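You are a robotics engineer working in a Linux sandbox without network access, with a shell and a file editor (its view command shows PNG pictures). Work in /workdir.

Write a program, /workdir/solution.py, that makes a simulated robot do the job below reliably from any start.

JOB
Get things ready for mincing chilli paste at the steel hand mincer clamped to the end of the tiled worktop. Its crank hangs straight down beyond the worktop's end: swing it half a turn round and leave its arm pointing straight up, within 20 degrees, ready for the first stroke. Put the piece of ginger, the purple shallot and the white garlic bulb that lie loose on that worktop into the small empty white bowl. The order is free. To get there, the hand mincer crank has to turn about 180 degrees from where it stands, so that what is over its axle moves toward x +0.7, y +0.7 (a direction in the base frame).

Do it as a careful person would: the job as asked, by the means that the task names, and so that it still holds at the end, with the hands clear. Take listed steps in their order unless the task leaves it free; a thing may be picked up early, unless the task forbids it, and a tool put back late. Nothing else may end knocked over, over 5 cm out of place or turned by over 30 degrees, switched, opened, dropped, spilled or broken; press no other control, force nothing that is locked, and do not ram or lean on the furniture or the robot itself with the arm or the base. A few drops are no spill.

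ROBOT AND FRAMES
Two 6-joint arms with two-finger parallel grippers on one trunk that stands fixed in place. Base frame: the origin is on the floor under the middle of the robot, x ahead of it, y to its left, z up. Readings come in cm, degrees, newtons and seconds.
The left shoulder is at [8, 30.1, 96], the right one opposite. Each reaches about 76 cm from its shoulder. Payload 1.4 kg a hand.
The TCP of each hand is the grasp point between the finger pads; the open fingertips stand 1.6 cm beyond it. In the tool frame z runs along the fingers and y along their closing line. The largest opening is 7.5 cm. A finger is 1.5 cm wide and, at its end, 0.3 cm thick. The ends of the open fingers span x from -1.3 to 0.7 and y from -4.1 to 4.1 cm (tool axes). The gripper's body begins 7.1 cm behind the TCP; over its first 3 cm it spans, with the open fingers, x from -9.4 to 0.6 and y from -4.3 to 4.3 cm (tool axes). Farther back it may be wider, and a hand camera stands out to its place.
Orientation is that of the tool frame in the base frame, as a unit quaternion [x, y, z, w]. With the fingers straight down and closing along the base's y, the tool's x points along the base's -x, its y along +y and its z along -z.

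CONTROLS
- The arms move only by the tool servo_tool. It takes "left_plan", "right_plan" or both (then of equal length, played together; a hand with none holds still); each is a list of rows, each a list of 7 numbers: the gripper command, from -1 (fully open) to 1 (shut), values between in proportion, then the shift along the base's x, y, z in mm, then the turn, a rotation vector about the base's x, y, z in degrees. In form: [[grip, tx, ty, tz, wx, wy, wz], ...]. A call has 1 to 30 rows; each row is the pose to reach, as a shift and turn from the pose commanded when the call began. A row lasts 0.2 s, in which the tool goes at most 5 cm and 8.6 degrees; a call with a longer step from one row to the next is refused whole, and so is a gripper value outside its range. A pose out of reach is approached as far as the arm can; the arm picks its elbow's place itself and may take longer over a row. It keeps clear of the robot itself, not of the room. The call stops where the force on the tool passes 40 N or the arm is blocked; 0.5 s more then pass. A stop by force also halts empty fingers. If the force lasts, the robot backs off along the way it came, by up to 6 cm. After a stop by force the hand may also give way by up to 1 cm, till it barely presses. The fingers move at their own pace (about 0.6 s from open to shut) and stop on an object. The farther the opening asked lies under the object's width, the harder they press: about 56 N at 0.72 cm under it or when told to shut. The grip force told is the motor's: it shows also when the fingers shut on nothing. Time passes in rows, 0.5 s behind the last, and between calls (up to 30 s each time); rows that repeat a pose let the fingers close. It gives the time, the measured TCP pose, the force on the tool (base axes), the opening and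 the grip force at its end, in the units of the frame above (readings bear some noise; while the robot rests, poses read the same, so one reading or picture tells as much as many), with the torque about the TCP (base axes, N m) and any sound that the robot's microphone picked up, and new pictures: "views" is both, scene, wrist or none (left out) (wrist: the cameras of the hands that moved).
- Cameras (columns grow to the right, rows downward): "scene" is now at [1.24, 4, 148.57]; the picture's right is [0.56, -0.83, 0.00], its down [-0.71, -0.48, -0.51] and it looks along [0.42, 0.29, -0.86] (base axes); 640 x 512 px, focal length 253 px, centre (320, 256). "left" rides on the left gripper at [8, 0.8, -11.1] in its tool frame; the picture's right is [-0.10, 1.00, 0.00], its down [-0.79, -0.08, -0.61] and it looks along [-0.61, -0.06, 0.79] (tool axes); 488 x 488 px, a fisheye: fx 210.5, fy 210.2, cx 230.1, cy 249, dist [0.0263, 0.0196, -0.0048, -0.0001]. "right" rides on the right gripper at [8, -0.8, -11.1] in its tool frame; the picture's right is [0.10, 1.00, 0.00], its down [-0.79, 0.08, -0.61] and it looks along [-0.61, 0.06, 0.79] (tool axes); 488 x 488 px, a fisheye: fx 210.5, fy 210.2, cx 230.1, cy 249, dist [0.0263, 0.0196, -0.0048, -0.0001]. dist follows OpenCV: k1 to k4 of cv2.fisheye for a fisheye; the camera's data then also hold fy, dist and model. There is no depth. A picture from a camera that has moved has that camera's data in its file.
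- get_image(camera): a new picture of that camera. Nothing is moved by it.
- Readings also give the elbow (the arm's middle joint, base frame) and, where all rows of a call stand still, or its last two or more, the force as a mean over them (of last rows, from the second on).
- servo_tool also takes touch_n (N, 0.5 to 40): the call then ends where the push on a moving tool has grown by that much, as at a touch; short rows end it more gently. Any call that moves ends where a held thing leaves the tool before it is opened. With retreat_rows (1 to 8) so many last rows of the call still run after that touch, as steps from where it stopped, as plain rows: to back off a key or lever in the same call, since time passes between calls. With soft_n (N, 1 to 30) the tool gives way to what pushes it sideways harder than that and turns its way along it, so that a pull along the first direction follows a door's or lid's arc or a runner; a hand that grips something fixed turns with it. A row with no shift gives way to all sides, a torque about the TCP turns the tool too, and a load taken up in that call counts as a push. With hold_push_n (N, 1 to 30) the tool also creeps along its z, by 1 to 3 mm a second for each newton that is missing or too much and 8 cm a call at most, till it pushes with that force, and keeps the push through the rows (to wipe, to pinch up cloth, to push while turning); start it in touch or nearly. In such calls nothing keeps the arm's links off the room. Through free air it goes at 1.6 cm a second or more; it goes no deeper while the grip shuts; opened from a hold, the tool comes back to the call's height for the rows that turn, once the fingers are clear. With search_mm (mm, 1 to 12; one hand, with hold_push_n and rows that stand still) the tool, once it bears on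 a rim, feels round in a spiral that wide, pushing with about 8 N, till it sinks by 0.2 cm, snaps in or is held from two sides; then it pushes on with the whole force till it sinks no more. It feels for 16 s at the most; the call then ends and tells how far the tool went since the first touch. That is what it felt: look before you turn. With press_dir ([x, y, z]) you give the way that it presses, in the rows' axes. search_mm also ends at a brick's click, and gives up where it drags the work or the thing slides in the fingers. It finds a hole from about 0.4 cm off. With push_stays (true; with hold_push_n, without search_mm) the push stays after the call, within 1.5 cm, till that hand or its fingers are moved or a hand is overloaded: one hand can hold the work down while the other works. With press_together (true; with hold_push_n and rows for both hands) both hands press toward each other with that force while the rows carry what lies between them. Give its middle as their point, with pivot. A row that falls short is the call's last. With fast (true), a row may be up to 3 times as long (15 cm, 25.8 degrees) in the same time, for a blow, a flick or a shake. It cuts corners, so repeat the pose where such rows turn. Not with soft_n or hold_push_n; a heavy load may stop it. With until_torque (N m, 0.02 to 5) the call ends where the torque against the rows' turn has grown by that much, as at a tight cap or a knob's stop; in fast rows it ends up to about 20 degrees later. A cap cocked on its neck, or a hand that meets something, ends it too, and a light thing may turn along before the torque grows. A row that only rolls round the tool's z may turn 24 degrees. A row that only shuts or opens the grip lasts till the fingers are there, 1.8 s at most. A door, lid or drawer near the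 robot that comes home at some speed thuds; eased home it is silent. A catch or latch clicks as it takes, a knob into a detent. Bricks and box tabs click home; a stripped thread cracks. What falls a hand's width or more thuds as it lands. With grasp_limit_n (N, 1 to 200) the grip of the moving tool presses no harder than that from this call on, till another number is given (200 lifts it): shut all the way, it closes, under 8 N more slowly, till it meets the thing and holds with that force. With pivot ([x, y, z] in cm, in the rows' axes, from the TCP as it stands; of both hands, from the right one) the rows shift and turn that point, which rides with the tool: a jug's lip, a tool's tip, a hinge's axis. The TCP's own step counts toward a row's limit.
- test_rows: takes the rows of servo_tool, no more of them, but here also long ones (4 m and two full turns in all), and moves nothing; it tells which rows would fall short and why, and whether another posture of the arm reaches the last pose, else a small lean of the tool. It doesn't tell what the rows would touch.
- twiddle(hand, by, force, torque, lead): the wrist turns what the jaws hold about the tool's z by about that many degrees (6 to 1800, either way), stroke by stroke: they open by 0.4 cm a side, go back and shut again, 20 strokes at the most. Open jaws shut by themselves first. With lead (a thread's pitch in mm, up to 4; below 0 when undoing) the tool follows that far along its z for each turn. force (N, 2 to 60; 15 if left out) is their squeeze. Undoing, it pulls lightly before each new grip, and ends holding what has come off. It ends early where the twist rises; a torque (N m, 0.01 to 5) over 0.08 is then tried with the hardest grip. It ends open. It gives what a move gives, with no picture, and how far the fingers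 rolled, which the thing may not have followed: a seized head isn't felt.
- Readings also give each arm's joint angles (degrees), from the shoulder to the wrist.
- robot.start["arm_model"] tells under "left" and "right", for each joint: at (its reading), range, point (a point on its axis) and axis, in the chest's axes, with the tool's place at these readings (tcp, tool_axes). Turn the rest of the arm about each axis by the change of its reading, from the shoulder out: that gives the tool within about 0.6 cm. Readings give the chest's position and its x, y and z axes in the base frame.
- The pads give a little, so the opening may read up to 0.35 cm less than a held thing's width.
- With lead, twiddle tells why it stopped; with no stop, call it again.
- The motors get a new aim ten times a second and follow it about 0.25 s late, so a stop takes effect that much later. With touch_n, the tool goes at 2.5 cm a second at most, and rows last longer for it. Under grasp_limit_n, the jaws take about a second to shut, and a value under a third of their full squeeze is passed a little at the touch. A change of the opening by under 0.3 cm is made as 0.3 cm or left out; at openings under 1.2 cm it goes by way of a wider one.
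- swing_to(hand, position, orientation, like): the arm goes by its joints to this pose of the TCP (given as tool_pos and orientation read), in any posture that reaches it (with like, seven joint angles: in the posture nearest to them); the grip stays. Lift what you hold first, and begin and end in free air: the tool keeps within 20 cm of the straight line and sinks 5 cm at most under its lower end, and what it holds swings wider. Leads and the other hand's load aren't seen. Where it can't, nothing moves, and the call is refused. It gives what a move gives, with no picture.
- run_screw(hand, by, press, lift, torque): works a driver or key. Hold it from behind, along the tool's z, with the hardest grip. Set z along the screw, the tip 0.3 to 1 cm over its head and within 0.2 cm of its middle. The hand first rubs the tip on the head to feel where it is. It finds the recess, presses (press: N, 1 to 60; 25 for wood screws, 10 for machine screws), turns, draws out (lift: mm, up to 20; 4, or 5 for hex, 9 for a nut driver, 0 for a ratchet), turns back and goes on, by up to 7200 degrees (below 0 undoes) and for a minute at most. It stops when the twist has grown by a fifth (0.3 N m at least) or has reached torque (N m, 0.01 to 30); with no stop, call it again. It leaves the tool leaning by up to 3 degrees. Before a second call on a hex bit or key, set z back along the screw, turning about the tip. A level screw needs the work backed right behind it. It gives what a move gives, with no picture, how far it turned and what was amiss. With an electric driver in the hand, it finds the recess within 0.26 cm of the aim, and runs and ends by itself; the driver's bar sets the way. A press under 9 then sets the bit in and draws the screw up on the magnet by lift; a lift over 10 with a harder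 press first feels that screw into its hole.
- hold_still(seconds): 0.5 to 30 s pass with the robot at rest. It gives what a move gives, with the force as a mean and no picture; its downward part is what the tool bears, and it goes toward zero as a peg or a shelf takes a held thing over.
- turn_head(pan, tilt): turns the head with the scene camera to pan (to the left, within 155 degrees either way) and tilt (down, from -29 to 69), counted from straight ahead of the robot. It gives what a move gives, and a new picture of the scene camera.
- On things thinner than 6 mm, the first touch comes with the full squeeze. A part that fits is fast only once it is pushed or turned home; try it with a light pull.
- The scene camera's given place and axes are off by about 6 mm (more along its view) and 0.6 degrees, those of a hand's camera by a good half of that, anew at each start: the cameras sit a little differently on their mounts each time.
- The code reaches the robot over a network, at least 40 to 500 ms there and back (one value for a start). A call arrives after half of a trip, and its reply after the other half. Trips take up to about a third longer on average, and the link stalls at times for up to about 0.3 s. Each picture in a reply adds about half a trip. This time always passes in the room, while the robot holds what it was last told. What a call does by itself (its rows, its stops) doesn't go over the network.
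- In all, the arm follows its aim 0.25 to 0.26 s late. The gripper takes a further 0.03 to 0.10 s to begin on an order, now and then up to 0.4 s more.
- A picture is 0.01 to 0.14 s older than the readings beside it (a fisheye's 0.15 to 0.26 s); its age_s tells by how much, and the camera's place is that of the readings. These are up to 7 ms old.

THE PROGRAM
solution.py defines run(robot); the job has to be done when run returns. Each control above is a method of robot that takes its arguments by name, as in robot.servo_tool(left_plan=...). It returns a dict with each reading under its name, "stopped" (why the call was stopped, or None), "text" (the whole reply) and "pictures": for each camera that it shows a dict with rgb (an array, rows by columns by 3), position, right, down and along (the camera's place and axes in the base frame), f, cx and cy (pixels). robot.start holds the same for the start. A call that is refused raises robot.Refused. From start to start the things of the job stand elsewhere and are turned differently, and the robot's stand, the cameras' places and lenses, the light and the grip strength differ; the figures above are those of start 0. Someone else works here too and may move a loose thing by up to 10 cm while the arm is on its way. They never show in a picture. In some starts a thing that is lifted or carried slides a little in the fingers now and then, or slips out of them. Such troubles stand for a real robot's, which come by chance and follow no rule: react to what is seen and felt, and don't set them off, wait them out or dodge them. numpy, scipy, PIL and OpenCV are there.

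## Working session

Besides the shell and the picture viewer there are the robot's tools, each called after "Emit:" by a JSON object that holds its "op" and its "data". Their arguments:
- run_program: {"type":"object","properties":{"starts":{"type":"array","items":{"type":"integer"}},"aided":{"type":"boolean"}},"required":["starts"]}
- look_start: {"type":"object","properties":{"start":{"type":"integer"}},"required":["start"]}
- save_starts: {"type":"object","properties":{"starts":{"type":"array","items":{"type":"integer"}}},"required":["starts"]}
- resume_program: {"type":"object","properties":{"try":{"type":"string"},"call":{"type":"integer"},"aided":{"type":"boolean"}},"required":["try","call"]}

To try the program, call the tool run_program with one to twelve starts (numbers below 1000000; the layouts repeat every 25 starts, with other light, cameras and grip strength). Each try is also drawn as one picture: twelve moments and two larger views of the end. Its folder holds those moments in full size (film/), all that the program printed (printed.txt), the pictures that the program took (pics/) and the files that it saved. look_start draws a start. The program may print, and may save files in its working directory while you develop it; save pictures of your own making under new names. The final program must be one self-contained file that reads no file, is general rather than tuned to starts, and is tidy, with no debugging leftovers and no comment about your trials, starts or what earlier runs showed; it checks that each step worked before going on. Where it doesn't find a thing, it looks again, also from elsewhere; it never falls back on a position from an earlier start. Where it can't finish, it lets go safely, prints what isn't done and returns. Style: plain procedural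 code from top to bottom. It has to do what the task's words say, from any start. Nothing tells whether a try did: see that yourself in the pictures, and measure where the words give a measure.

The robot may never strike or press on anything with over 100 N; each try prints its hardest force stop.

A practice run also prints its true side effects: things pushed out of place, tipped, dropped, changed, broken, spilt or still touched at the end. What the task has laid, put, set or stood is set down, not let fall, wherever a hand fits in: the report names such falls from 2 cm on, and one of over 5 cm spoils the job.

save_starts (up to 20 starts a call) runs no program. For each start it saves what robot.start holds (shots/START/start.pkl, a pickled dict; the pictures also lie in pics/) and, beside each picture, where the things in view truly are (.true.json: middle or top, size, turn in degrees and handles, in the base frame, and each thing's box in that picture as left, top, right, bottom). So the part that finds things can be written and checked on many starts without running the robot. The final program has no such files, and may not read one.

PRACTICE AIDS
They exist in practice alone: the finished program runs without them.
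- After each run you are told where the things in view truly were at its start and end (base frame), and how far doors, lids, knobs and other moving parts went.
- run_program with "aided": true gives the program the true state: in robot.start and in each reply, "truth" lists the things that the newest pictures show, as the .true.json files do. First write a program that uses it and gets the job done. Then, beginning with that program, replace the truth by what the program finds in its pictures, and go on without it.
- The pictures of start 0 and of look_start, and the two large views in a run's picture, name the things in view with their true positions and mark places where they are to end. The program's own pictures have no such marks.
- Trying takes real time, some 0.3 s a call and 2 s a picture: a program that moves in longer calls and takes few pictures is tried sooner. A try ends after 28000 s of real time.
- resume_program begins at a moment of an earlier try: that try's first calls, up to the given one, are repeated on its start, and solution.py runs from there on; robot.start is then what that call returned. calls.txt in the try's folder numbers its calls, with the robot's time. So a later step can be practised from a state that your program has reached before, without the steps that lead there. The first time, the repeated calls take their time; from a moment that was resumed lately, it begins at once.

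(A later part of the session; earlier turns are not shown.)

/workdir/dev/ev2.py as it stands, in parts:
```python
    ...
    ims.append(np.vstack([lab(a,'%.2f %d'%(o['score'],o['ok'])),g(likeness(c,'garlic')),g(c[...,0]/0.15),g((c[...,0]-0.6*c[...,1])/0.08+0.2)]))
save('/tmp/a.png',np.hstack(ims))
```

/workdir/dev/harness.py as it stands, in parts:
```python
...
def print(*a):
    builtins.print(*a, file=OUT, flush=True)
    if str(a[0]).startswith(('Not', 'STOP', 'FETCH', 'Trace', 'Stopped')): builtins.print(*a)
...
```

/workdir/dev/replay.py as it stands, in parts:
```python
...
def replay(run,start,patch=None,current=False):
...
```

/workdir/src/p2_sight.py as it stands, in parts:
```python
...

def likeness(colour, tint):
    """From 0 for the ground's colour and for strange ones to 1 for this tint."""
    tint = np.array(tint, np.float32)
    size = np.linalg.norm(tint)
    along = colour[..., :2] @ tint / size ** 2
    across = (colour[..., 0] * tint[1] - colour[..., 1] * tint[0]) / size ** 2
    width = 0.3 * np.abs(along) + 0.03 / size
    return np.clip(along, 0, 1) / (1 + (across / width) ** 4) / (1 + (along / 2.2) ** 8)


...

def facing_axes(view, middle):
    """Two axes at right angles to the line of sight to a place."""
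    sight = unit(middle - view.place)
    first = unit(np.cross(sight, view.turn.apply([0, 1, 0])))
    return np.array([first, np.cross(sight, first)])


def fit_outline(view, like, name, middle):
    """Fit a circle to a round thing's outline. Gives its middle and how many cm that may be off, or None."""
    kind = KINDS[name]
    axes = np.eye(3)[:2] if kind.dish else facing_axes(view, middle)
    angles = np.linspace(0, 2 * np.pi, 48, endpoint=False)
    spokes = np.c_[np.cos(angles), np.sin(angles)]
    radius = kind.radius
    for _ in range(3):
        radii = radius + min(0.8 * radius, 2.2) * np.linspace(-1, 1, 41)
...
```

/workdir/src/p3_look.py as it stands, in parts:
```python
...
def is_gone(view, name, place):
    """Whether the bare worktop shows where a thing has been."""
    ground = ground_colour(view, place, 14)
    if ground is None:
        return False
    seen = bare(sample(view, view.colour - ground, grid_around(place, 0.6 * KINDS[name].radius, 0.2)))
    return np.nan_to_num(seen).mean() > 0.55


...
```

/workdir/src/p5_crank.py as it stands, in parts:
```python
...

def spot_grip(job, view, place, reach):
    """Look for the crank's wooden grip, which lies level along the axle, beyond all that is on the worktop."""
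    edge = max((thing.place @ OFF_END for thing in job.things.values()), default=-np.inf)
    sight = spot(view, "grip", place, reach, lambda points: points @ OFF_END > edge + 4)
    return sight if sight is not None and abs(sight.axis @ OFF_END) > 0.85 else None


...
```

Emit:
{"op": "run_program", "data": {"starts": [21,22,23,24,41,57], "aided": true}}

```text
start 21: the program ran to its end; ended at 231 s after 150 calls; force stops 0; side effects: none; picture: runs/022_start21/film.png
truly, at the start (base frame, cm): hand mincer crank middle [58.4, 53.3, 79.6], turned to 0.0 degrees (shut 0.0, open 360.0); ginger middle [43.8, 15.6, 75.2], turned -143.0 degrees; sauce bowl middle [58.9, 2.6, 76.7], turned 30.0 degrees; shallot middle [51.8, 14.1, 75.4], turned 124.0 degrees; garlic middle [48.4, 7.3, 75.8], turned 136.0 degrees; chilli middle [53.2, 28.5, 74.5], turned 165.0 degrees; chilli middle [53.6, 33.8, 74.4], turned 6.0 degrees; chilli middle [58.5, 38.0, 74.5], turned -109.0 degrees; chilli middle [63.1, 27.2, 75.2], turned -150.0 degrees; chilli middle [65.6, 26.3, 75.3], turned 40.0 degrees; plastic dish middle [65.8, 24.7, 75.0], turned -135.0 degrees; chilli middle [66.4, 23.7, 75.3], turned -131.0 degrees
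truly, at the end (base frame, cm): hand mincer crank middle [58.2, 53.1, 97.3], turned to 178.1 degrees (shut 0.0, open 360.0); ginger middle [60.6, 2.0, 76.8], turned 60.0 degrees; sauce bowl middle [58.8, 2.9, 76.7], turned 27.0 degrees; shallot middle [56.5, 1.9, 76.6], turned -144.0 degrees; garlic middle [57.8, 5.1, 77.3], turned -133.0 degrees; chilli middle [53.6, 33.8, 74.4], turned 6.0 degrees; chilli middle [53.2, 28.5, 74.5], turned 165.0 degrees; chilli middle [58.5, 38.0, 74.5], turned -109.0 degrees; chilli middle [63.1, 27.2, 75.2], turned -150.0 degrees; chilli middle [65.6, 26.3, 75.3], turned 40.0 degrees
truly, parts that move: hand mincer crank turns from 0 (shut) to 360 (open) degrees: 0 at the start, 0 to 178.1 on the way, 178.1 at the end

start 22: the program ran to its end; ended at 241 s after 159 calls; force stops 0; side effects: none; picture: runs/022_start22/film.png
truly, at the start (base frame, cm): hand mincer crank middle [61.9, 49.8, 79.6], turned to 0.0 degrees (shut 0.0, open 360.0); ginger middle [50.8, 14.6, 75.2], turned 73.0 degrees; sauce bowl middle [63.1, -1.0, 76.7], turned -22.0 degrees; shallot middle [50.6, -4.5, 75.4], turned -7.0 degrees; garlic middle [42.8, 6.3, 75.8], turned 177.0 degrees; chilli middle [56.8, 24.9, 74.5], turned 165.0 degrees; chilli middle [57.1, 30.3, 74.4], turned 6.0 degrees; chilli middle [62.0, 34.5, 74.5], turned -109.0 degrees; chilli middle [66.7, 23.7, 75.2], turned -150.0 degrees
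truly, at the end (base frame, cm): hand mincer crank middle [62.1, 50.0, 97.3], turned to 181.6 degrees (shut 0.0, open 360.0); ginger middle [65.5, -1.7, 76.9], turned 74.0 degrees; sauce bowl middle [63.6, -1.2, 76.7], turned -11.0 degrees; shallot middle [63.6, 1.3, 76.8], turned -178.0 degrees; garlic middle [61.2, -1.4, 77.3], turned -70.0 degrees; chilli middle [57.1, 30.3, 74.4], turned 6.0 degrees; chilli middle [56.8, 24.9, 74.5], turned 165.0 degrees; chilli middle [62.0, 34.5, 74.5], turned -109.0 degrees
truly, parts that move: hand mincer crank turns from 0 (shut) to 360 (open) degrees: 0 at the start, 0 to 181.6 on the way, 181.6 at the end

start 23: the program ran to its end; ended at 222 s after 155 calls; force stops 0; side effects: none; picture: runs/022_start23/film.png
truly, at the start (base frame, cm): hand mincer crank middle [61.9, 49.8, 79.6], turned to 0.0 degrees (shut 0.0, open 360.0); ginger middle [48.0, 16.6, 75.2], turned 38.0 degrees; sauce bowl middle [66.5, -5.5, 76.7], turned -43.0 degrees; shallot middle [55.2, 6.8, 75.4], turned 52.0 degrees; garlic middle [42.1, 6.4, 75.8], turned -17.0 degrees; chilli middle [57.1, 30.3, 74.4], turned 6.0 degrees; chilli middle [56.8, 24.9, 74.5], turned 165.0 degrees; chilli middle [62.0, 34.5, 74.5], turned -109.0 degrees; chilli middle [66.7, 23.7, 75.2], turned -150.0 degrees; chilli middle [69.1, 22.8, 75.3], turned 40.0 degrees; plastic dish middle [69.3, 21.2, 75.0], turned -135.0 degrees
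truly, at the end (base frame, cm): hand mincer crank middle [62.7, 50.6, 97.2], turned to 187.3 degrees (shut 0.0, open 360.0); ginger middle [66.9, -6.1, 76.7], turned 44.0 degrees; sauce bowl middle [65.8, -5.5, 76.7], turned -40.0 degrees; shallot middle [63.0, -6.4, 77.0], turned 42.0 degrees; garlic middle [64.5, -3.4, 77.4], turned -147.0 degrees; chilli middle [57.1, 30.3, 74.4], turned 6.0 degrees; chilli middle [56.8, 24.9, 74.5], turned 165.0 degrees; chilli middle [62.0, 34.5, 74.5], turned -109.0 degrees
truly, parts that move: hand mincer crank turns from 0 (shut) to 360 (open) degrees: 0 at the start, 0 to 187.3 on the way, 187.3 at the end

start 24: the program ran to its end; ended at 296 s after 186 calls; force stops 0; side effects: none; picture: runs/022_start24/film.png
truly, at the start (base frame, cm): hand mincer crank middle [61.9, 49.8, 79.6], turned to 0.0 degrees (shut 0.0, open 360.0); ginger middle [52.5, 12.4, 75.2], turned 45.0 degrees; sauce bowl middle [59.3, 0.9, 76.7], turned -136.0 degrees; shallot middle [41.8, 4.0, 75.4], turned -58.0 degrees; garlic middle [47.7, -2.3, 75.8], turned -64.0 degrees; chilli middle [56.8, 24.9, 74.5], turned 165.0 degrees; chilli middle [57.1, 30.3, 74.4], turned 6.0 degrees; chilli middle [62.0, 34.5, 74.5], turned -109.0 degrees
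truly, at the end (base frame, cm): hand mincer crank middle [62.0, 49.8, 97.3], turned to 180.4 degrees (shut 0.0, open 360.0); ginger middle [58.9, 0.2, 76.7], turned 30.0 degrees; sauce bowl middle [58.9, 1.0, 76.7], turned -138.0 degrees; shallot middle [61.4, -1.4, 77.7], turned -153.0 degrees; garlic middle [57.6, 3.6, 77.5], turned 106.0 degrees; chilli middle [57.1, 30.3, 74.4], turned 6.0 degrees; chilli middle [56.8, 24.9, 74.5], turned 165.0 degrees; chilli middle [62.0, 34.5, 74.5], turned -109.0 degrees
truly, parts that move: hand mincer crank turns from 0 (shut) to 360 (open) degrees: 0 at the start, 0 to 180.4 on the way, 180.4 at the end; dry goods cupboard left door turns from 0 (shut) to 105 (open) degrees: 0 at the start, 0 to 0 on the way, 0 at the end

start 41: the program ran to its end; ended at 260 s after 166 calls; force stops 0; side effects: none; picture: runs/022_start41/film.png
truly, at the start (base frame, cm): hand mincer crank middle [61.9, 49.8, 79.6], turned to 0.0 degrees (shut 0.0, open 360.0); ginger middle [54.4, 14.4, 75.2], turned 118.0 degrees; sauce bowl middle [60.0, -6.6, 76.7], turned 140.0 degrees; shallot middle [48.5, 8.5, 75.4], turned 48.0 degrees; garlic middle [54.7, 3.4, 75.8], turned -179.0 degrees; chilli middle [56.8, 24.9, 74.5], turned 165.0 degrees; chilli middle [57.1, 30.3, 74.4], turned 6.0 degrees; chilli middle [62.0, 34.5, 74.5], turned -109.0 degrees; chilli middle [66.7, 23.7, 75.2], turned -150.0 degrees
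truly, at the end (base frame, cm): hand mincer crank middle [61.8, 49.6, 97.3], turned to 178.4 degrees (shut 0.0, open 360.0); ginger middle [61.2, -6.8, 76.7], turned -119.0 degrees; sauce bowl middle [59.9, -6.3, 76.7], turned 149.0 degrees; shallot middle [59.1, -3.6, 76.6], turned 60.0 degrees; garlic middle [57.3, -6.6, 77.3], turned -83.0 degrees; chilli middle [57.1, 30.3, 74.4], turned 6.0 degrees; chilli middle [56.8, 24.9, 74.5], turned 165.0 degrees; chilli middle [62.0, 34.5, 74.5], turned -109.0 degrees; chilli middle [66.7, 23.7, 75.2], turned -150.0 degrees
truly, parts that move: hand mincer crank turns from 0 (shut) to 360 (open) degrees: 0 at the start, 0 to 178.4 on the way, 178.4 at the end

start 57: the program ran to its end; ended at 264 s after 163 calls; force stops 0; side effects: none; picture: runs/022_start57/film.png
truly, at the start (base frame, cm): hand mincer crank middle [61.9, 49.8, 79.6], turned to 0.0 degrees (shut 0.0, open 360.0); ginger middle [51.8, 17.5, 75.2], turned 103.0 degrees; sauce bowl middle [57.7, -9.6, 76.7], turned 39.0 degrees; shallot middle [47.2, -2.4, 75.4], turned 54.0 degrees; garlic middle [49.8, 5.7, 75.8], turned 87.0 degrees; chilli middle [56.8, 24.9, 74.5], turned 165.0 degrees; chilli middle [57.1, 30.3, 74.4], turned 6.0 degrees; chilli middle [62.0, 34.5, 74.5], turned -109.0 degrees; chilli middle [66.7, 23.7, 75.2], turned -150.0 degrees
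truly, at the end (base frame, cm): hand mincer crank middle [62.2, 50.0, 97.3], turned to 182.3 degrees (shut 0.0, open 360.0); ginger middle [58.7, -10.9, 76.7], turned -130.0 degrees; sauce bowl middle [57.4, -9.8, 76.7], turned 38.0 degrees; shallot middle [58.6, -6.9, 77.0], turned -39.0 degrees; garlic middle [55.0, -8.8, 77.3], turned 62.0 degrees; chilli middle [57.1, 30.3, 74.4], turned 6.0 degrees; chilli middle [56.8, 24.9, 74.5], turned 165.0 degrees; chilli middle [62.0, 34.5, 74.5], turned -109.0 degrees
truly, parts that move: hand mincer crank turns from 0 (shut) to 360 (open) degrees: 0 at the start, 0 to 182.3 on the way, 182.3 at the end
```

```bash
cd /workdir; python3 dev/summ.py 022; cat runs/022_start24/dbg.txt | cut -c1-200 | grep -v stock; grep -A0 "^crank" runs/022_start23/dbg.txt
```

```text
21 gi r2.0 z2.9 ga r2.4 z3.4 sh r2.5 z2.7 down [4.4, 4.8, 4.6] bowl 0.3 -3 crank [('182.3', '184', '178.1')] fails 0 caught 0 unseen 0
22 gi r2.0 z3.0 ga r2.4 z3.4 sh r2.5 z2.9 down [5.5, 5.0, 5.6] bowl 0.5 11 crank [('181.1', '190', '181.6')] fails 0 caught 0 unseen 0
23 gi r1.3 z2.8 ga r2.5 z3.5 sh r2.9 z3.1 down [3.5, 6.3, 6.0] bowl 0.7 3 crank [('181.5', '188', '187.3')] fails 0 caught 0 unseen 1
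24 gi r0.8 z2.8 ga r2.9 z3.6 sh r3.5 z3.8 down [5.5, 6.1, 5.5] bowl 0.4 -2 crank [('182.1', '183', '180.4')] fails 0 caught 0 unseen 1
41 gi r1.4 z2.8 ga r2.6 z3.4 sh r2.8 z2.7 down [4.8, 5.6, 5.3] bowl 0.3 9 crank [('181.6', '179', '178.4')] fails 0 caught 0 unseen 1
57 gi r1.7 z2.8 ga r2.6 z3.4 sh r3.1 z3.1 down [5.6, 5.0, 5.6] bowl 0.4 -1 crank [('181.8', '183', '182.3')] fails 0 caught 0 unseen 0
survey 43.0 ['plate', 'bowl', 'ginger', 'garlic', 'shallot'] []
  plan ginger left 0.5 3.5 room 1.7 depth 0.78 fall 1.8 [-26.  61.  65.  52.  -8. 107.] [ -29.   62.   62.   25.  -17. -106.]
  plan ginger right 23.2 -0.9 room 1.8 depth 2.21 fall 0.2 [ 44.  69.  53.  18.   2. -21.] [ 30.  63.  62.  13.   0. -10.]
  near ginger 2.7 shift [-0.    0.02  0.  ] off [ 0.26 -0.08  3.46] landmark [0.14 0.09 0.07]
  near ginger 0 shift [-0.07  0.07  0.  ] off [ 0.05 -0.12 -0.05] landmark [0.13 0.04 0.08]
  lifted ginger gap 3.46 in tool [-0.12 -0.31  0.29] believed [-0.29 -0.    0.73] shift [1.44 0.56 0.  ]
  release 4.2 fall 2.2 [ 0.    0.   -0.43]
   down ginger from bowl [0.1 0.1 5.5]
    bowl ginger 0.7791449 (0.65, 0.15) None
   after ginger from bowl [ 0.  -0.3  2.8]
  plan garlic left 1.2 5.1 room 2.1 depth 0.95 fall 1.2 [-38.  61.  61.  38. -15. -36.] [-27.  67.  50.  25.  20.  64.]
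  plan garlic right 0.1 5.7 room 2.1 depth 0.73 fall 1.8 [  40.   64.   58.   56.    8. -104.] [29. 61. 64. 14. -0. 50.]
  near garlic 3.7 shift [ 0.01 -0.08  0.  ] off [0.12 0.   4.49] landmark [-0.03 -0.01 -0.07]
  near garlic 0 shift [-0.  -0.1  0. ] off [-0.03  0.04  0.09] landmark [-0.06  0.04 -0.08]
  lifted garlic gap 3.92 in tool [-0.6  -0.04  0.21] believed [-0.32  0.    0.82] shift [ 1.13 -0.27  0.  ]
  release 5.3 fall 1.5 [-1.5   2.6   0.16]
   down garlic from bowl [-1.7  2.2  6.1]
    bowl ginger 0.86484724 (0.55, 0.0) [ 0.52 -0.9  -2.75]
    bowl garlic 0.76168627 (31, 2.09) [-1.12  2.17 -2.35]
   after garlic from bowl [-1.3  2.4  3.4]
  plan shallot left 0.0 4.4 room 2.0 depth 0.70 fall 0.5 [-31.  56.  73.  51.   0. -67.] [-30.  68.  49.  20.  -1.   9.]
  plan shallot right 0.0 5.0 room 5.8 depth 0.70 fall 0.2 [ 47.  63.  59.  58.   0. -97.] [28. 68. 49. 21. -0.  9.]
  near shallot 3.1 shift [-0.02  0.    0.  ] off [0.2  0.17 3.79] landmark [ 0.06  0.15 -0.02]
  near shallot 0 shift [-0.05  0.    0.  ] off [0.07 0.07 0.05] landmark [ 0.09  0.14 -0.03]
  lifted shallot gap 2.76 in tool [ 0.05 -0.26  0.26] believed [-0.25 -0.    0.75] shift [ 0.73 -0.76  0.  ]
  release 4.6 fall 0.2 [ 2.08 -1.2  -0.8 ]
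   down shallot from bowl [ 2.2 -1.3  5.5]
    bowl ginger 0.75645906 (0.58, 0.0) [ 0.04 -1.1  -2.75]
    bowl garlic 0.7645513 (34, 2.16) [-1.08  2.33 -2.35]
    bowl shallot 0.83156586 (46, 1.42) [ 3.13 -2.95 -2.65]
   after shallot from bowl [ 2.5 -2.4  3.8]
survey 222.8 ['plate', 'bowl'] ['ginger', 'garlic', 'shallot']
  grip 18 True (0.92, 0.0) [ 0.63 -1.37  0.22]
  grip 13 True (0.7, 0.0) [ 0.5  -1.27  0.25]
  grip 7 True (0.69, 0.0) [ 0.53 -1.27  0.26]
crank 182.1 seen 183 true 180.4 7(7):2.0/0.6 15(15):2.4/0.5 21(21):3.1/0.5 28(28):4.2/0.5 35(35):5.5/0.3 42(42):6.1/0.2 50(49):6.6/0.1 57(57):6.7/-0.1 65(65):6.8/-0.2 73(73):6.9/-0.2 84(84):6.9/-0.0 9
crank 181.5 seen 188 true 187.3 7(7):2.0/-2.4 14(14):2.4/-2.3 22(21):3.2/-2.3 28(28):4.0/-2.4 35(35):5.3/-2.7 42(42):6.3/-2.8 48(48):7.0/-3.0 55(56):7.5/-3.1 62(63):7.9/-3.2 69(70):8.2/-3.3 78(79):8.4/-3.3 90(92):8.3/-2.9 107(110):7.6/-2.7 122(125):6.5/-2.6 133(137):5.8/-2.7 142(146):5.4/-2.6 149(154):5.3/-2.6 157(162):5.4/-2.6 164(169):5.5/-2.5 170(176):5.9/-2.4 178(183):6.3/-2.2 182(187):6.8/-2.2
```

```bash
cd /workdir; cat runs/022_start23/dbg.txt | cut -c1-200 | grep -v stock; grep -h -B3 "^crank" runs/02[12]_start*/dbg.txt | cut -c1-70 | grep -E "grip 7|crank" | paste - -
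```

```text
survey 5.6 ['bowl', 'plate', 'ginger', 'garlic', 'shallot'] []
  plan ginger left 0.0 8.9 room 3.5 depth 0.75 fall 2.2 [-13.  54.  78.  49.   0. -52.] [-34.  72.  47.  12.  -2.  68.]
  plan ginger right 3.1 0.6 room 2.2 depth 1.01 fall 1.4 [50. 70. 51. 22.  7.  9.] [21. 69. 50. 19. -1. 29.]
  near ginger 2.7 shift [ 0.26 -0.03  0.  ] off [ 0.17 -0.08  3.59] landmark [-0.09 -0.19  0.01]
  near ginger 0 shift [-0.3   0.06  0.  ] off [ 0.38 -0.14  0.12] landmark [ 0.19 -0.22  0.01]
  lifted ginger gap 3.44 in tool [0.5  0.86 0.58] believed [-0.08 -0.    0.84] shift [-1.73  0.34  0.  ]
  release 0.2 fall 0.6 [ 0.35 -0.61 -2.29]
   down ginger from bowl [ 0.5 -0.3  3.5]
    bowl ginger 0.8669691 (0.55, 0.0) [ 0.82 -0.36 -2.75]
   after ginger from bowl [ 0.8 -0.4  2.8]
  plan garlic left 0.0 9.5 room 4.6 depth 0.70 fall 1.3 [-31.  52.  80.  48.   0. -31.] [-30.  73.  47.   8.  25.  79.]
  plan garlic right 0.0 5.6 room 6.8 depth 0.70 fall 1.5 [  51.   62.   61.   57.    0. -105.] [21. 68. 50. 27. -1. 88.]
  near garlic 3.7 shift [ 0.01 -0.07  0.  ] off [0.08 0.15 4.12] landmark [-0.07 -0.01 -0.15]
  near garlic 0 shift [ 0.08 -0.04  0.  ] off [-0.03  0.07  0.07] landmark [-0.13  0.03 -0.16]
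  lifted garlic gap 4.03 in tool [-0.12 -0.24  0.47] believed [-0.29  0.    0.77] shift [-1.21  0.09  0.  ]
  release 5.3 fall 2.3 [-2.08  1.2   0.33]
   down garlic from bowl [-2.3  0.8  6.3]
    bowl ginger 0.8404467 (0.48, 0.0) [ 1.07 -0.59 -2.75]
    bowl garlic 0.57663697 (38, 1.85) [-1.23  1.8  -2.35]
   after garlic from bowl [-1.5  2.   3.5]
  plan shallot left 0.9 7.9 room 5.7 depth 0.74 fall 1.7 [-35.  63.  64.  48. -15. 110.] [-30.  72.  53.  -1.   1. -69.]
  plan shallot right 2.0 4.2 room 5.5 depth 0.95 fall 1.5 [40. 63. 64. 16. 10. 12.] [ 23.  56.  71.  11.   0. -10.]
  near shallot 3.1 shift [0.05 0.09 0.  ] off [ 0.17 -0.01  3.94] landmark [ 0.14 -0.03  0.01]
  near shallot 0 shift [0.19 0.07 0.  ] off [-0.14 -0.04  0.12] landmark [-0.03 -0.11  0.01]
  lifted shallot gap 2.48 in tool [ 0.2  -0.08  0.83] believed [-0.02 -0.    1.13] shift [-1.61 -0.23  0.  ]
  release 4.2 fall 1.5 [-2.6  -1.5  -0.11]
   down shallot from bowl [-2.5 -1.1  6. ]
    bowl ginger 0.8543304 (0.48, 0.0) [ 1.06 -0.5  -2.75]
    bowl garlic 0.60766596 (26, 1.88) [-1.28  2.07 -2.35]
    bowl shallot 0.8510814 (38, 0.92) None
   after shallot from bowl [-2.8 -0.9  3.1]
survey 138.1 ['bowl', 'plate'] ['ginger', 'garlic', 'shallot']
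  grip 18 True (0.98, 0.0) [-1.09  0.7   0.58]
  grip 13 False (0.95, 0.0) [-1.09  0.7   0.58]
  grip 7 True (0.9, 0.0) [-2.4   0.23  1.51]
crank 181.5 seen 188 true 187.3 7(7):2.0/-2.4 14(14):2.4/-2.3 22(21):3.2/-2.3 28(28):4.0/-2.4 35(35):5.3/-2.7 42(42):6.3/-2.8 48(48):7.0/-3.0 55(56):7.5/-3.1 62(63):7.9/-3.2 69(70):8.2/-3.3 78(79):8.4
  grip 7 True (0.68, 0.0) [-0.91  0.54  0.24]	crank 181.1 seen 178 true 176.8 8(8):2.0/-1.0 15(15):2.3/-1.0 23(23):2
  grip 7 True (0.69, 0.0) [0.44 0.38 0.59]	crank 181.7 seen 181 true 178.0 8(7):2.0/0.5 15(15):2.3/0.5 22(22):3.0
  grip 7 True (0.68, 0.0) [-0.84  0.57  0.46]	crank 181.5 seen 177 true 179.9 7(7):2.0/-0.7 15(15):2.5/-0.8 21(22):3
  grip 7 True (0.65, 0.0) [-0.92  0.66  0.34]	crank 181.5 seen 178 true 178.6 7(7):2.0/-0.9 15(15):2.6/-0.9 22(22):3
  grip 7 True (0.69, 0.0) [-0.57  0.4   0.61]	crank 181.7 seen 180 true 180.9 8(8):2.0/-0.5 15(15):2.2/-0.6 22(22):2
  grip 7 True (0.67, 0.0) [-0.45 -0.07  0.47]	crank 181.8 seen 179 true 176.7 8(8):2.0/-0.4 16(16):1.9/-0.4 24(24):2
  grip 7 True (0.69, 0.0) [ 1.73 -1.43  0.18]	crank 182.3 seen 184 true 178.1 8(8):2.0/1.8 15(16):2.1/1.8 23(23):2.5
  grip 7 True (0.65, 0.0) [-1.41  0.93  0.91]	crank 181.1 seen 190 true 181.6 7(7):2.0/-1.3 15(15):2.4/-1.3 23(22):2
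  grip 7 True (0.9, 0.0) [-2.4   0.23  1.51]	crank 181.5 seen 188 true 187.3 7(7):2.0/-2.4 14(14):2.4/-2.3 22(21):3
  grip 7 True (0.69, 0.0) [ 0.53 -1.27  0.26]	crank 182.1 seen 183 true 180.4 7(7):2.0/0.6 15(15):2.4/0.5 21(21):3.1
  grip 7 True (0.66, 0.0) [ 0.4  -0.    0.49]	crank 181.6 seen 179 true 178.4 7(7):2.0/0.4 15(15):2.4/0.4 22(22):2.7
  grip 7 True (0.68, 0.0) [-0.69 -0.73  0.02]	crank 181.8 seen 183 true 182.3 8(8):2.0/-0.8 15(15):2.2/-0.7 22(22):2
```

View /workdir/runs/022_start23/film.png

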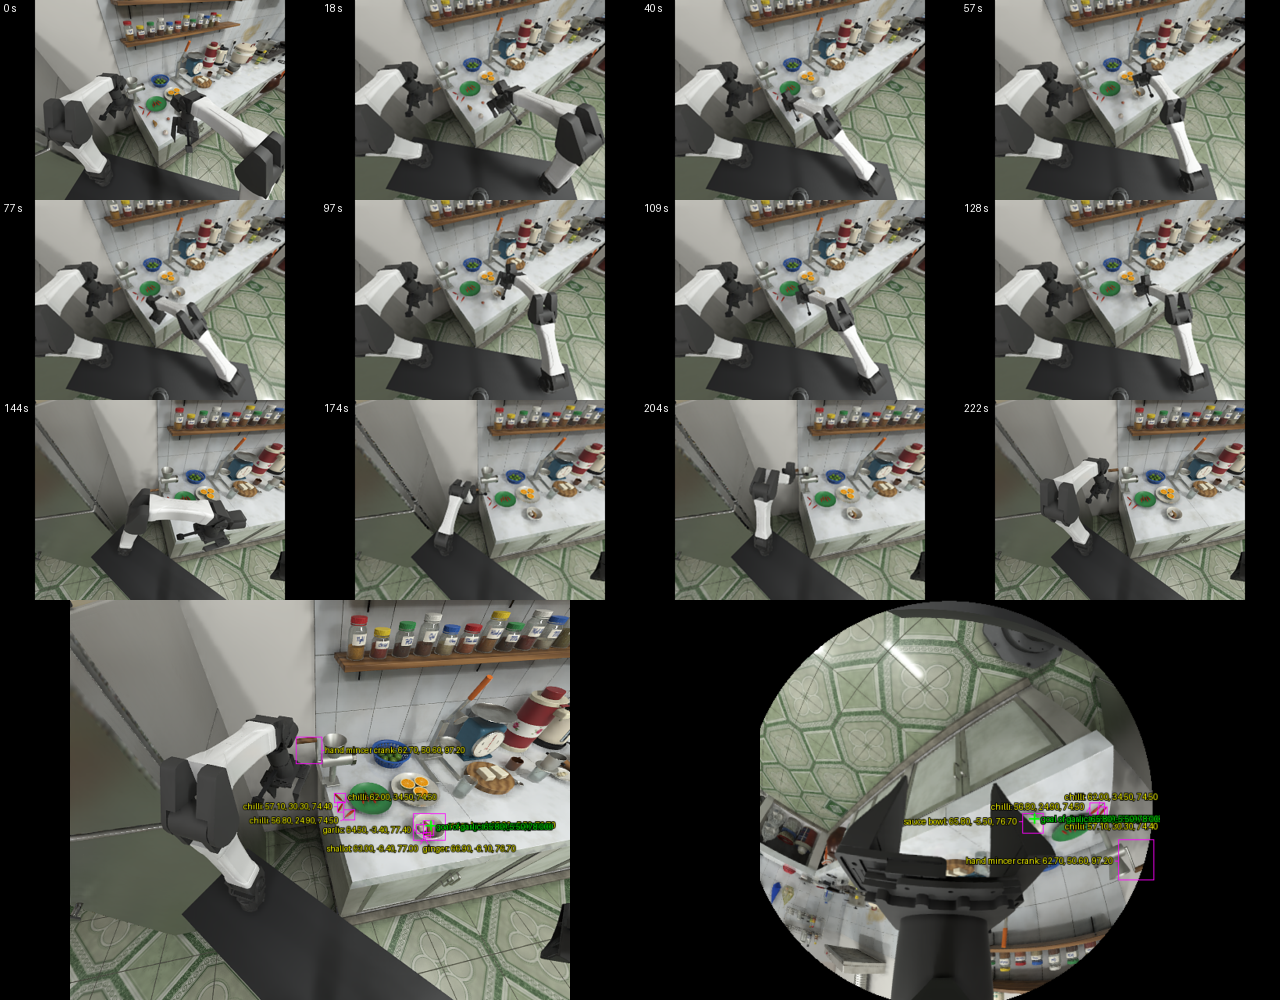

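```bash
cd /workdir; ls runs/022_start23/pics | grep left | tail -12; cat dev/replay.py; cat dev/r1.py
```

```text
127_left.json
127_left.png
131_left.json
131_left.png
134_left.json
134_left.png
139_left.json
139_left.png
142_left.json
142_left.png
145_left.json
145_left.png
"""Replays a logged run through the run's (or the current) code. usage: replay(run,start,patch,current)"""
import pickle,os,sys,numpy as np
class End(BaseException): pass
class Fake:
    Refused=type('Refused',(Exception,),{})
    def __init__(s,L): s.L=L;s.i=0;s.start=L[0]['r']
    def __getattr__(s,name):
        def g(**kw):
            s.i+=1
            if s.i>=len(s.L) or s.L[s.i]['call']!=name: print('replay ends at',s.i,name);raise End
            return s.L[s.i]['r']
        return g
def replay(run,start,patch=None,current=False):
    d='/workdir/runs/%s_start%d/'%(run,start);L=pickle.load(open(d+'log.pkl','rb'))
    os.makedirs('/tmp/rp',exist_ok=True);os.chdir('/tmp/rp')
    G={'__name__':'sol'};exec(open('/workdir/solution.py' if current else d+'solution.py').read(),G)
    F=Fake(L);G['FAKE']=F
    if patch: patch(G)
    try: G['_run'](G['Spy'](F))
    except End: pass
    return G
from replay import *
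def patch(G):
    c=G['calibrate']
    def cal(job):
        c(job);v=job.views[-1];G['JOB']=job
        print(G['FAKE'].i,v.camera,list(v.sights),job.errors[v.camera].round(1),'rms %.1f'%(2*np.sqrt((job.cost**2).mean())), (G['Rotation'].from_matrix(v.room_turn.as_matrix())*v.turn.inv()).as_rotvec(degrees=True).round(1))
    G['calibrate']=cal
replay(sys.argv[1],int(sys.argv[2]),patch)
```

```bash
cd /workdir; cat > dev/t10.py <<'E'
from replay import *
import cv2
out=[]
def patch(G):
    sg=G['spot_grip']
    def f(job,view,place,reach):
        s=sg(job,view,place,reach)
        if view.camera=='left':
            ground=G['ground_colour'](view,place,max(reach,10)+1.8)
            col=view.colour-ground;like=G['likeness'](col,G['KINDS']['grip'].tint)
            pts=G['grid_around'](place,8,0.07,G['facing_axes'](view,place))
            a=G['sample'](view,view.lens['rgb'].astype(np.float32),pts);b=G['sample'](view,like,pts)
            c=G['sample'](view,col,pts)
            im=np.vstack([np.nan_to_num(a),np.dstack([np.nan_to_num(b,nan=0.2)*255]*3),np.dstack([np.clip(np.nan_to_num(c[...,2])*100+150,0,255)]*3)]).astype(np.uint8).copy()
            cv2.putText(im,'%s %s'%(s is not None,view.info),(3,12),0,0.4,(255,0,0));out.append(im);print(ground,view.info,None if s is None else s.axis)
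        return s
    G['spot_grip']=f
for a in sys.argv[1:]:
    r,s=a.split(':');replay(r,int(s),patch)
cv2.imwrite('/tmp/a.png',np.hstack(out)[...,::-1])
E
cd dev; python3 t10.py 022:23 022:22
```

```text
[0.04 0.09 4.81] (0.98, 0.0) [-0.68  0.74  0.  ]
[0.04 0.09 4.87] (0.95, 0.0) None
[0.04 0.09 4.75] (0.9, 0.0) [-0.43  0.9   0.  ]
[-0.02  0.04  4.87] (0.9, 0.02) [-0.68  0.73  0.  ]
[-0.02  0.04  4.84] (0.64, 0.0) [-0.62  0.78  0.  ]
[-0.02  0.04  4.97] (0.65, 0.0) [-0.64  0.77  0.  ]
```

View /tmp/a.png

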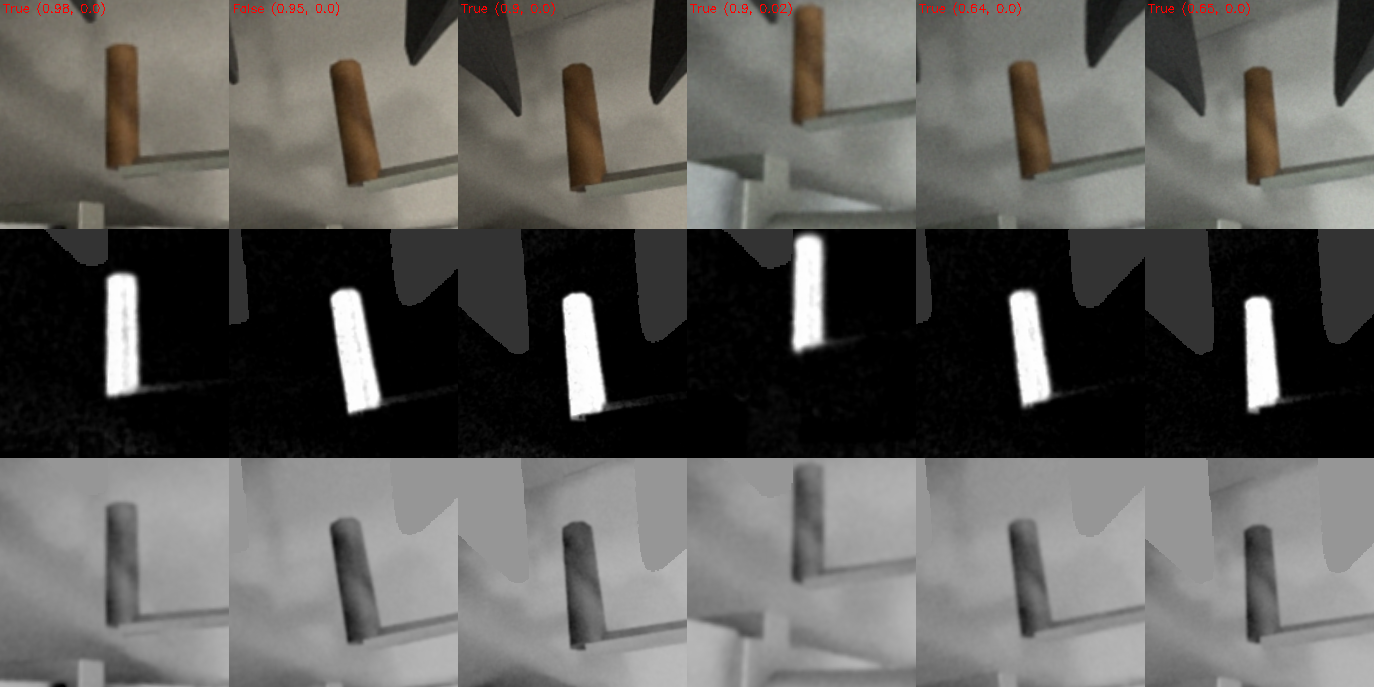

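```bash
cd /workdir; head -30 runs/022_start24/dbg.txt | cut -c1-150 | grep stock; cat dev/sub.py; cat build.sh
```

```text
    stock bowl out 0.86310697 None False in 0.86310697 None False
    stock plate out 0.8341784 (26, 9.85) True in 0.8341784 (26, 9.85) False
    stock bowl out 0.8799467 None False in 0.8799467 None False
    stock bowl out 0.8555999 None False in 0.8555999 None False
    stock bowl out 0.8382466 (34, 6.06) True in 0.8382466 (34, 6.06) False
    stock ginger out 0.9042701 (0.71, 0.0) True in 0.052413486 None False
    stock garlic out 0.940751 (34, 1.94) True in 0.082662456 None False
    stock shallot out 0.9744505 (48, 1.25) True in 0.021738747 None False
def sub(p,a,b):
    p='/workdir/'+p;s=open(p).read(); assert s.count(a)==1,(p,a,s.count(a)); open(p,'w').write(s.replace(a,b))
def between(p,a,b,new):
    p='/workdir/'+p;s=open(p).read();i=s.index(a);j=s.index(b,i) if b else len(s);open(p,'w').write(s[:i]+new+s[j:])
P1,P2,P3,P4,P5,P6=['src/p%s.py'%n for n in('1_arm','2_sight','3_look','4_fetch','5_crank','6_main')]
#!/bin/bash
# usage: build.sh files...   (concatenates into solution.py)
cd /workdir; cat "$@" > solution.py; python3 -m py_compile solution.py && wc -l solution.py
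```

```bash
cd /workdir; cat > dev/t11.py <<'E'
from replay import *
import cv2
out=[]
def patch(G):
    fo=G['fit_outline']
    def f(view,like,name,middle):
        s=fo(view,like,name,middle)
        if name=='bowl' and view.camera=='scene':
            pts=G['grid_around'](middle,14,0.1)
            a=G['sample'](view,view.lens['rgb'].astype(np.float32),pts);b=G['sample'](view,like,pts)
            im=np.vstack([np.nan_to_num(a),np.dstack([np.nan_to_num(b,nan=1)*255]+[np.nan_to_num(b,nan=0)*255]*2)]).astype(np.uint8).copy()
            cv2.putText(im,'%s %s'%(s is not None,middle.round(1)),(3,12),0,0.4,(255,0,0));out.append(im)
        return s
    G['fit_outline']=f
for a in sys.argv[1:]:
    r,s=a.split(':');replay(r,int(s),patch)
cv2.imwrite('/tmp/a.png',np.hstack(out)[...,::-1])
E
cd dev; python3 t11.py 022:24
```

```text
(no output)
```

View /tmp/a.png

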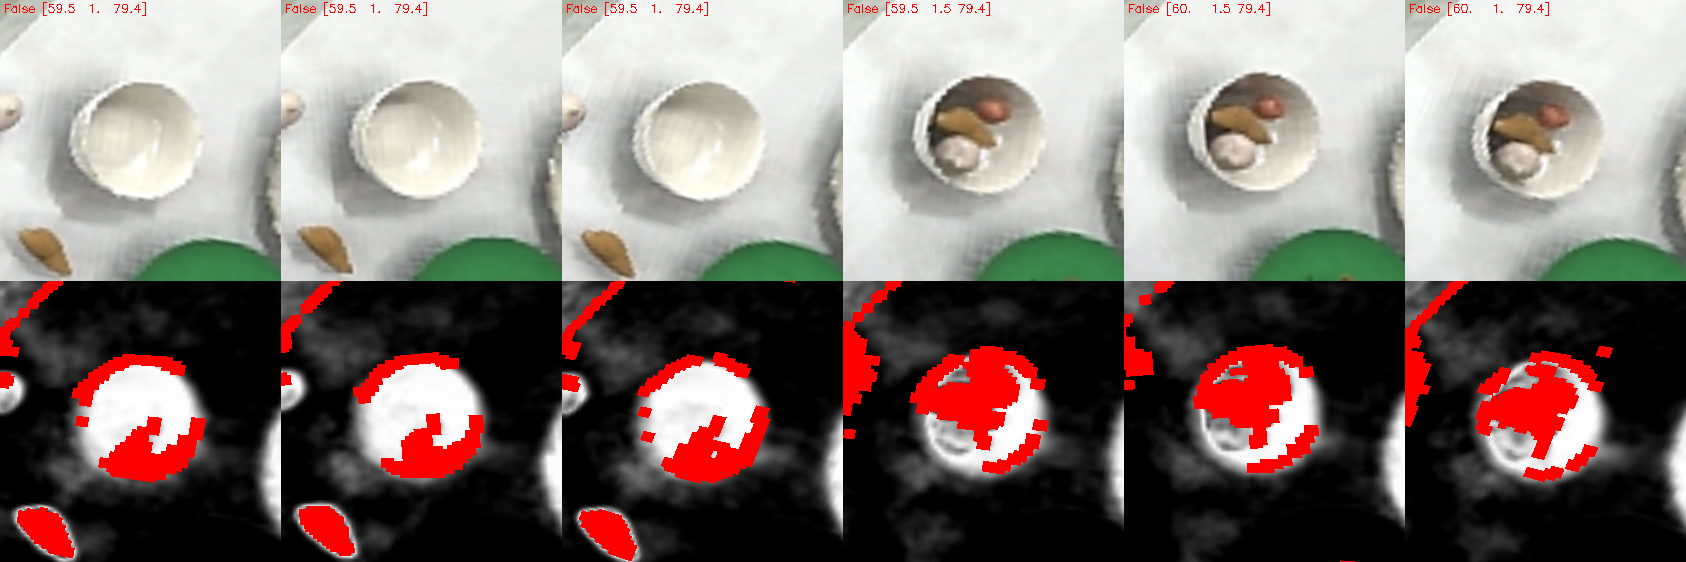

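```bash
cd /workdir; cat dev/mkset.py dev/ev.py dev/lib.py; ls /tmp/sp | head -50; ls shots | wc -l; ls dev
```

```text
from replay import *
import io,contextlib,copy
for a in sys.argv[1:]:
    run,s=a.split(':');rec=[];V={}
    def patch(G):
        sp=G['spot']
        def spot(view,name,middle,reach,allowed=None):
            r=sp(view,name,middle,reach,allowed);k=id(view)
            if k not in V: V[k]=dict(lens=view.lens,nan=np.packbits(np.isnan(view.colour[...,0])),camera=view.camera,TR=dict(G['TR']),i=G['FAKE'].i,view=view)
            rec.append(dict(v=k,name=name,middle=middle,reach=reach,mode='free' if allowed is None else 'grip' if name=='grip' else 'in',place=view.place,turn=view.turn))
            return r
        G['spot']=spot
    with contextlib.redirect_stdout(io.StringIO()): replay(run,int(s),patch)
    for v in V.values(): del v['view']
    pickle.dump((V,rec),open('/tmp/sp/%s_%s.pkl'%(run,s),'wb'));print(a,len(V),len(rec))
import sys,glob,pickle,collections
from multiprocessing import Pool
exec(open('../src/p1_arm.py').read()+open('../src/p2_sight.py').read())
cv2.setNumThreads(1)
TN={'bowl':'sauce bowl','plate':'plastic dish','grip':'hand mincer crank'}
def mkview(v):
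    rgb=v['lens']['rgb'];red,green,blue=np.moveaxis(np.log(rgb.astype(np.float32)+6),-1,0)
    c=cv2.GaussianBlur(np.dstack([red-green,green-blue,green]),(0,0),0.7)
    c[np.unpackbits(v['nan'])[:green.size].reshape(green.shape)>0]=np.nan
    return SimpleNamespace(camera=v['camera'],lens=v['lens'],colour=c)
def one(f):
    V,rec=pickle.load(open(f,'rb'));out=[];W={}
    for n,r in enumerate(rec):
        if r['name'] not in NAMES: continue
        v=V[r['v']]
        if r['v'] not in W: W={r['v']:mkview(v)}
        w=W[r['v']];w.place,w.turn=r['place'],r['turn'];name=r['name']
        sg=spot(w,name,r['middle'],r['reach'],None if r['mode']=='free' else lambda p:1,np.r_[r['middle'][:2],79.45] if r['mode']=='in' else None)
        t=v['TR'].get(TN.get(name,name));miss=np.nan
        if sg is not None and t:
            T=np.array(t['handles'][0] if name=='grip' else t['centre'])
            if KINDS[name].dish: T[2]=WORKTOP+KINDS[name].level
            miss=np.linalg.norm(np.cross(T-w.place,w.turn.apply(sg.ray)))
        out.append(dict(f=f,n=n,i=v['i'],name=name,mode=r['mode'],cam='scene' if w.camera=='scene' else 'hand',reach=r['reach'],ok=sg is not None,miss=miss,score=w.score,info=w.info))
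    return out
NAMES=sys.argv[1].split(',')
if __name__=='__main__':
    with Pool(2) as P: O=sum(P.map(one,sorted(glob.glob('/tmp/sp/*.pkl'))),[])
    pickle.dump(O,open('/tmp/O.pkl','wb'));G=collections.defaultdict(list)
    for o in O: G[o['name'],o['mode'],o['cam']].append(o)
    for k in sorted(G):
        g=[o['score'] for o in G[k] if o['ok'] and o['miss']<2.8];b=[o for o in G[k] if o['ok'] and not o['miss']<2.8];m=[o['score'] or 0 for o in G[k] if not o['ok']]
        print(*k,'good',len(g),np.percentile(g,[0,5,25,50]).round(2) if g else '','none',len(m),'(>.6: %d)'%sum(x>.6 for x in m),'BAD',[(o['f'][8:-4],o['i'],round(float(o['score']),2),round(float(o['miss']),1)) for o in b][:7],len(b))
import json,pickle,glob,numpy as np,cv2
from scipy.spatial.transform import Rotation as Rot
def load(path):
    p=json.load(open(path+'.json')); p={k:(np.array(v) if isinstance(v,list) else v) for k,v in p.items()}
    p['rgb']=cv2.imread(path+'.png')[:,:,::-1].copy(); return p
def axes(p): return np.array([p['right'],p['down'],p['along']],float)
def project(p,P):
    q=(np.asarray(P,float)-p['position'])@axes(p).T
    if p.get('model')=='fisheye':
        r=np.hypot(q[...,0],q[...,1]); th=np.arctan2(r,q[...,2]); k=p['dist']
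        d=th*(1+k[0]*th**2+k[1]*th**4+k[2]*th**6+k[3]*th**8)/np.maximum(r,1e-9)
        return np.stack([p['cx']+p['f']*d*q[...,0],p['cy']+p['fy']*d*q[...,1]],-1)
    z=np.maximum(q[...,2],1e-3)
    return np.stack([p['cx']+p['f']*q[...,0]/z,p['cy']+p['f']*q[...,1]/z],-1)
def ray(p,uv):
    uv=np.asarray(uv,float)
    x=(uv[...,0]-p['cx'])/p['f']; y=(uv[...,1]-p['cy'])/p.get('fy',p['f'])
    if p.get('model')=='fisheye':
        d=np.hypot(x,y); th=d.copy(); k=p['dist']
        for _ in range(10): th=d/(1+k[0]*th**2+k[1]*th**4+k[2]*th**6+k[3]*th**8)
        s=np.sin(th)/np.maximum(d,1e-9); v=np.stack([x*s,y*s,np.cos(th)],-1)
    else:
        v=np.stack([x,y,np.ones_like(x)],-1); v/=np.linalg.norm(v,axis=-1,keepdims=True)
    return v@axes(p)
def onz(p,uv,z):
    v=ray(p,uv); t=(z-p['position'][2])/v[...,2]; return p['position']+v*t[...,None]
def top(p,z,x0,x1,y0,y1,s):
    X,Y=np.meshgrid(np.arange(x1,x0,-1/s),np.arange(y1,y0,-1/s),indexing='ij')
    uv=project(p,np.stack([X,Y,np.full_like(X,z)],-1)).astype(np.float32)
    return cv2.remap(p['rgb'],uv[...,0],uv[...,1],cv2.INTER_CUBIC)
def save(n,im): cv2.imwrite(n,im[:,:,::-1])
def tri(obs):
    A=np.zeros((3,3));b=np.zeros(3)
    for p,uv in obs:
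        v=ray(p,np.array(uv,float));M=np.eye(3)-np.outer(v,v);A+=M;b+=M@p['position']
    return np.linalg.solve(A,b)
U=np.array([.7071,.7071,0]);A=np.array([-.7071,.7071,0])
017_0.pkl
017_6.pkl
018_1.pkl
018_2.pkl
018_3.pkl
018_4.pkl
018_5.pkl
018_7.pkl
020_10.pkl
020_11.pkl
020_12.pkl
020_13.pkl
020_14.pkl
020_8.pkl
020_9.pkl
40
base.py
cal.pkl
data.pkl
data2.pkl
ds.py
e1.py
e2.py
e3.py
e4.py
err.pkl
ev.py
ev2.py
fit.py
fit2.py
harness.py
hooks.py
kin.py
lg.py
lib.py
m.png
m2.png
man.pkl
man.py
mkset.py
mos.py
r1.py
r2.py
r3.py
r4.py
r5.py
reg.py
replay.py
sub.py
summ.py
t1.py
t10.py
t11.py
t2.py
t3.py
t4.py
t5.py
t6.py
t7.py
t8.py
t9.py
tab.py
v1.py
v2.py
v3.py
x1.py
x2.py
```

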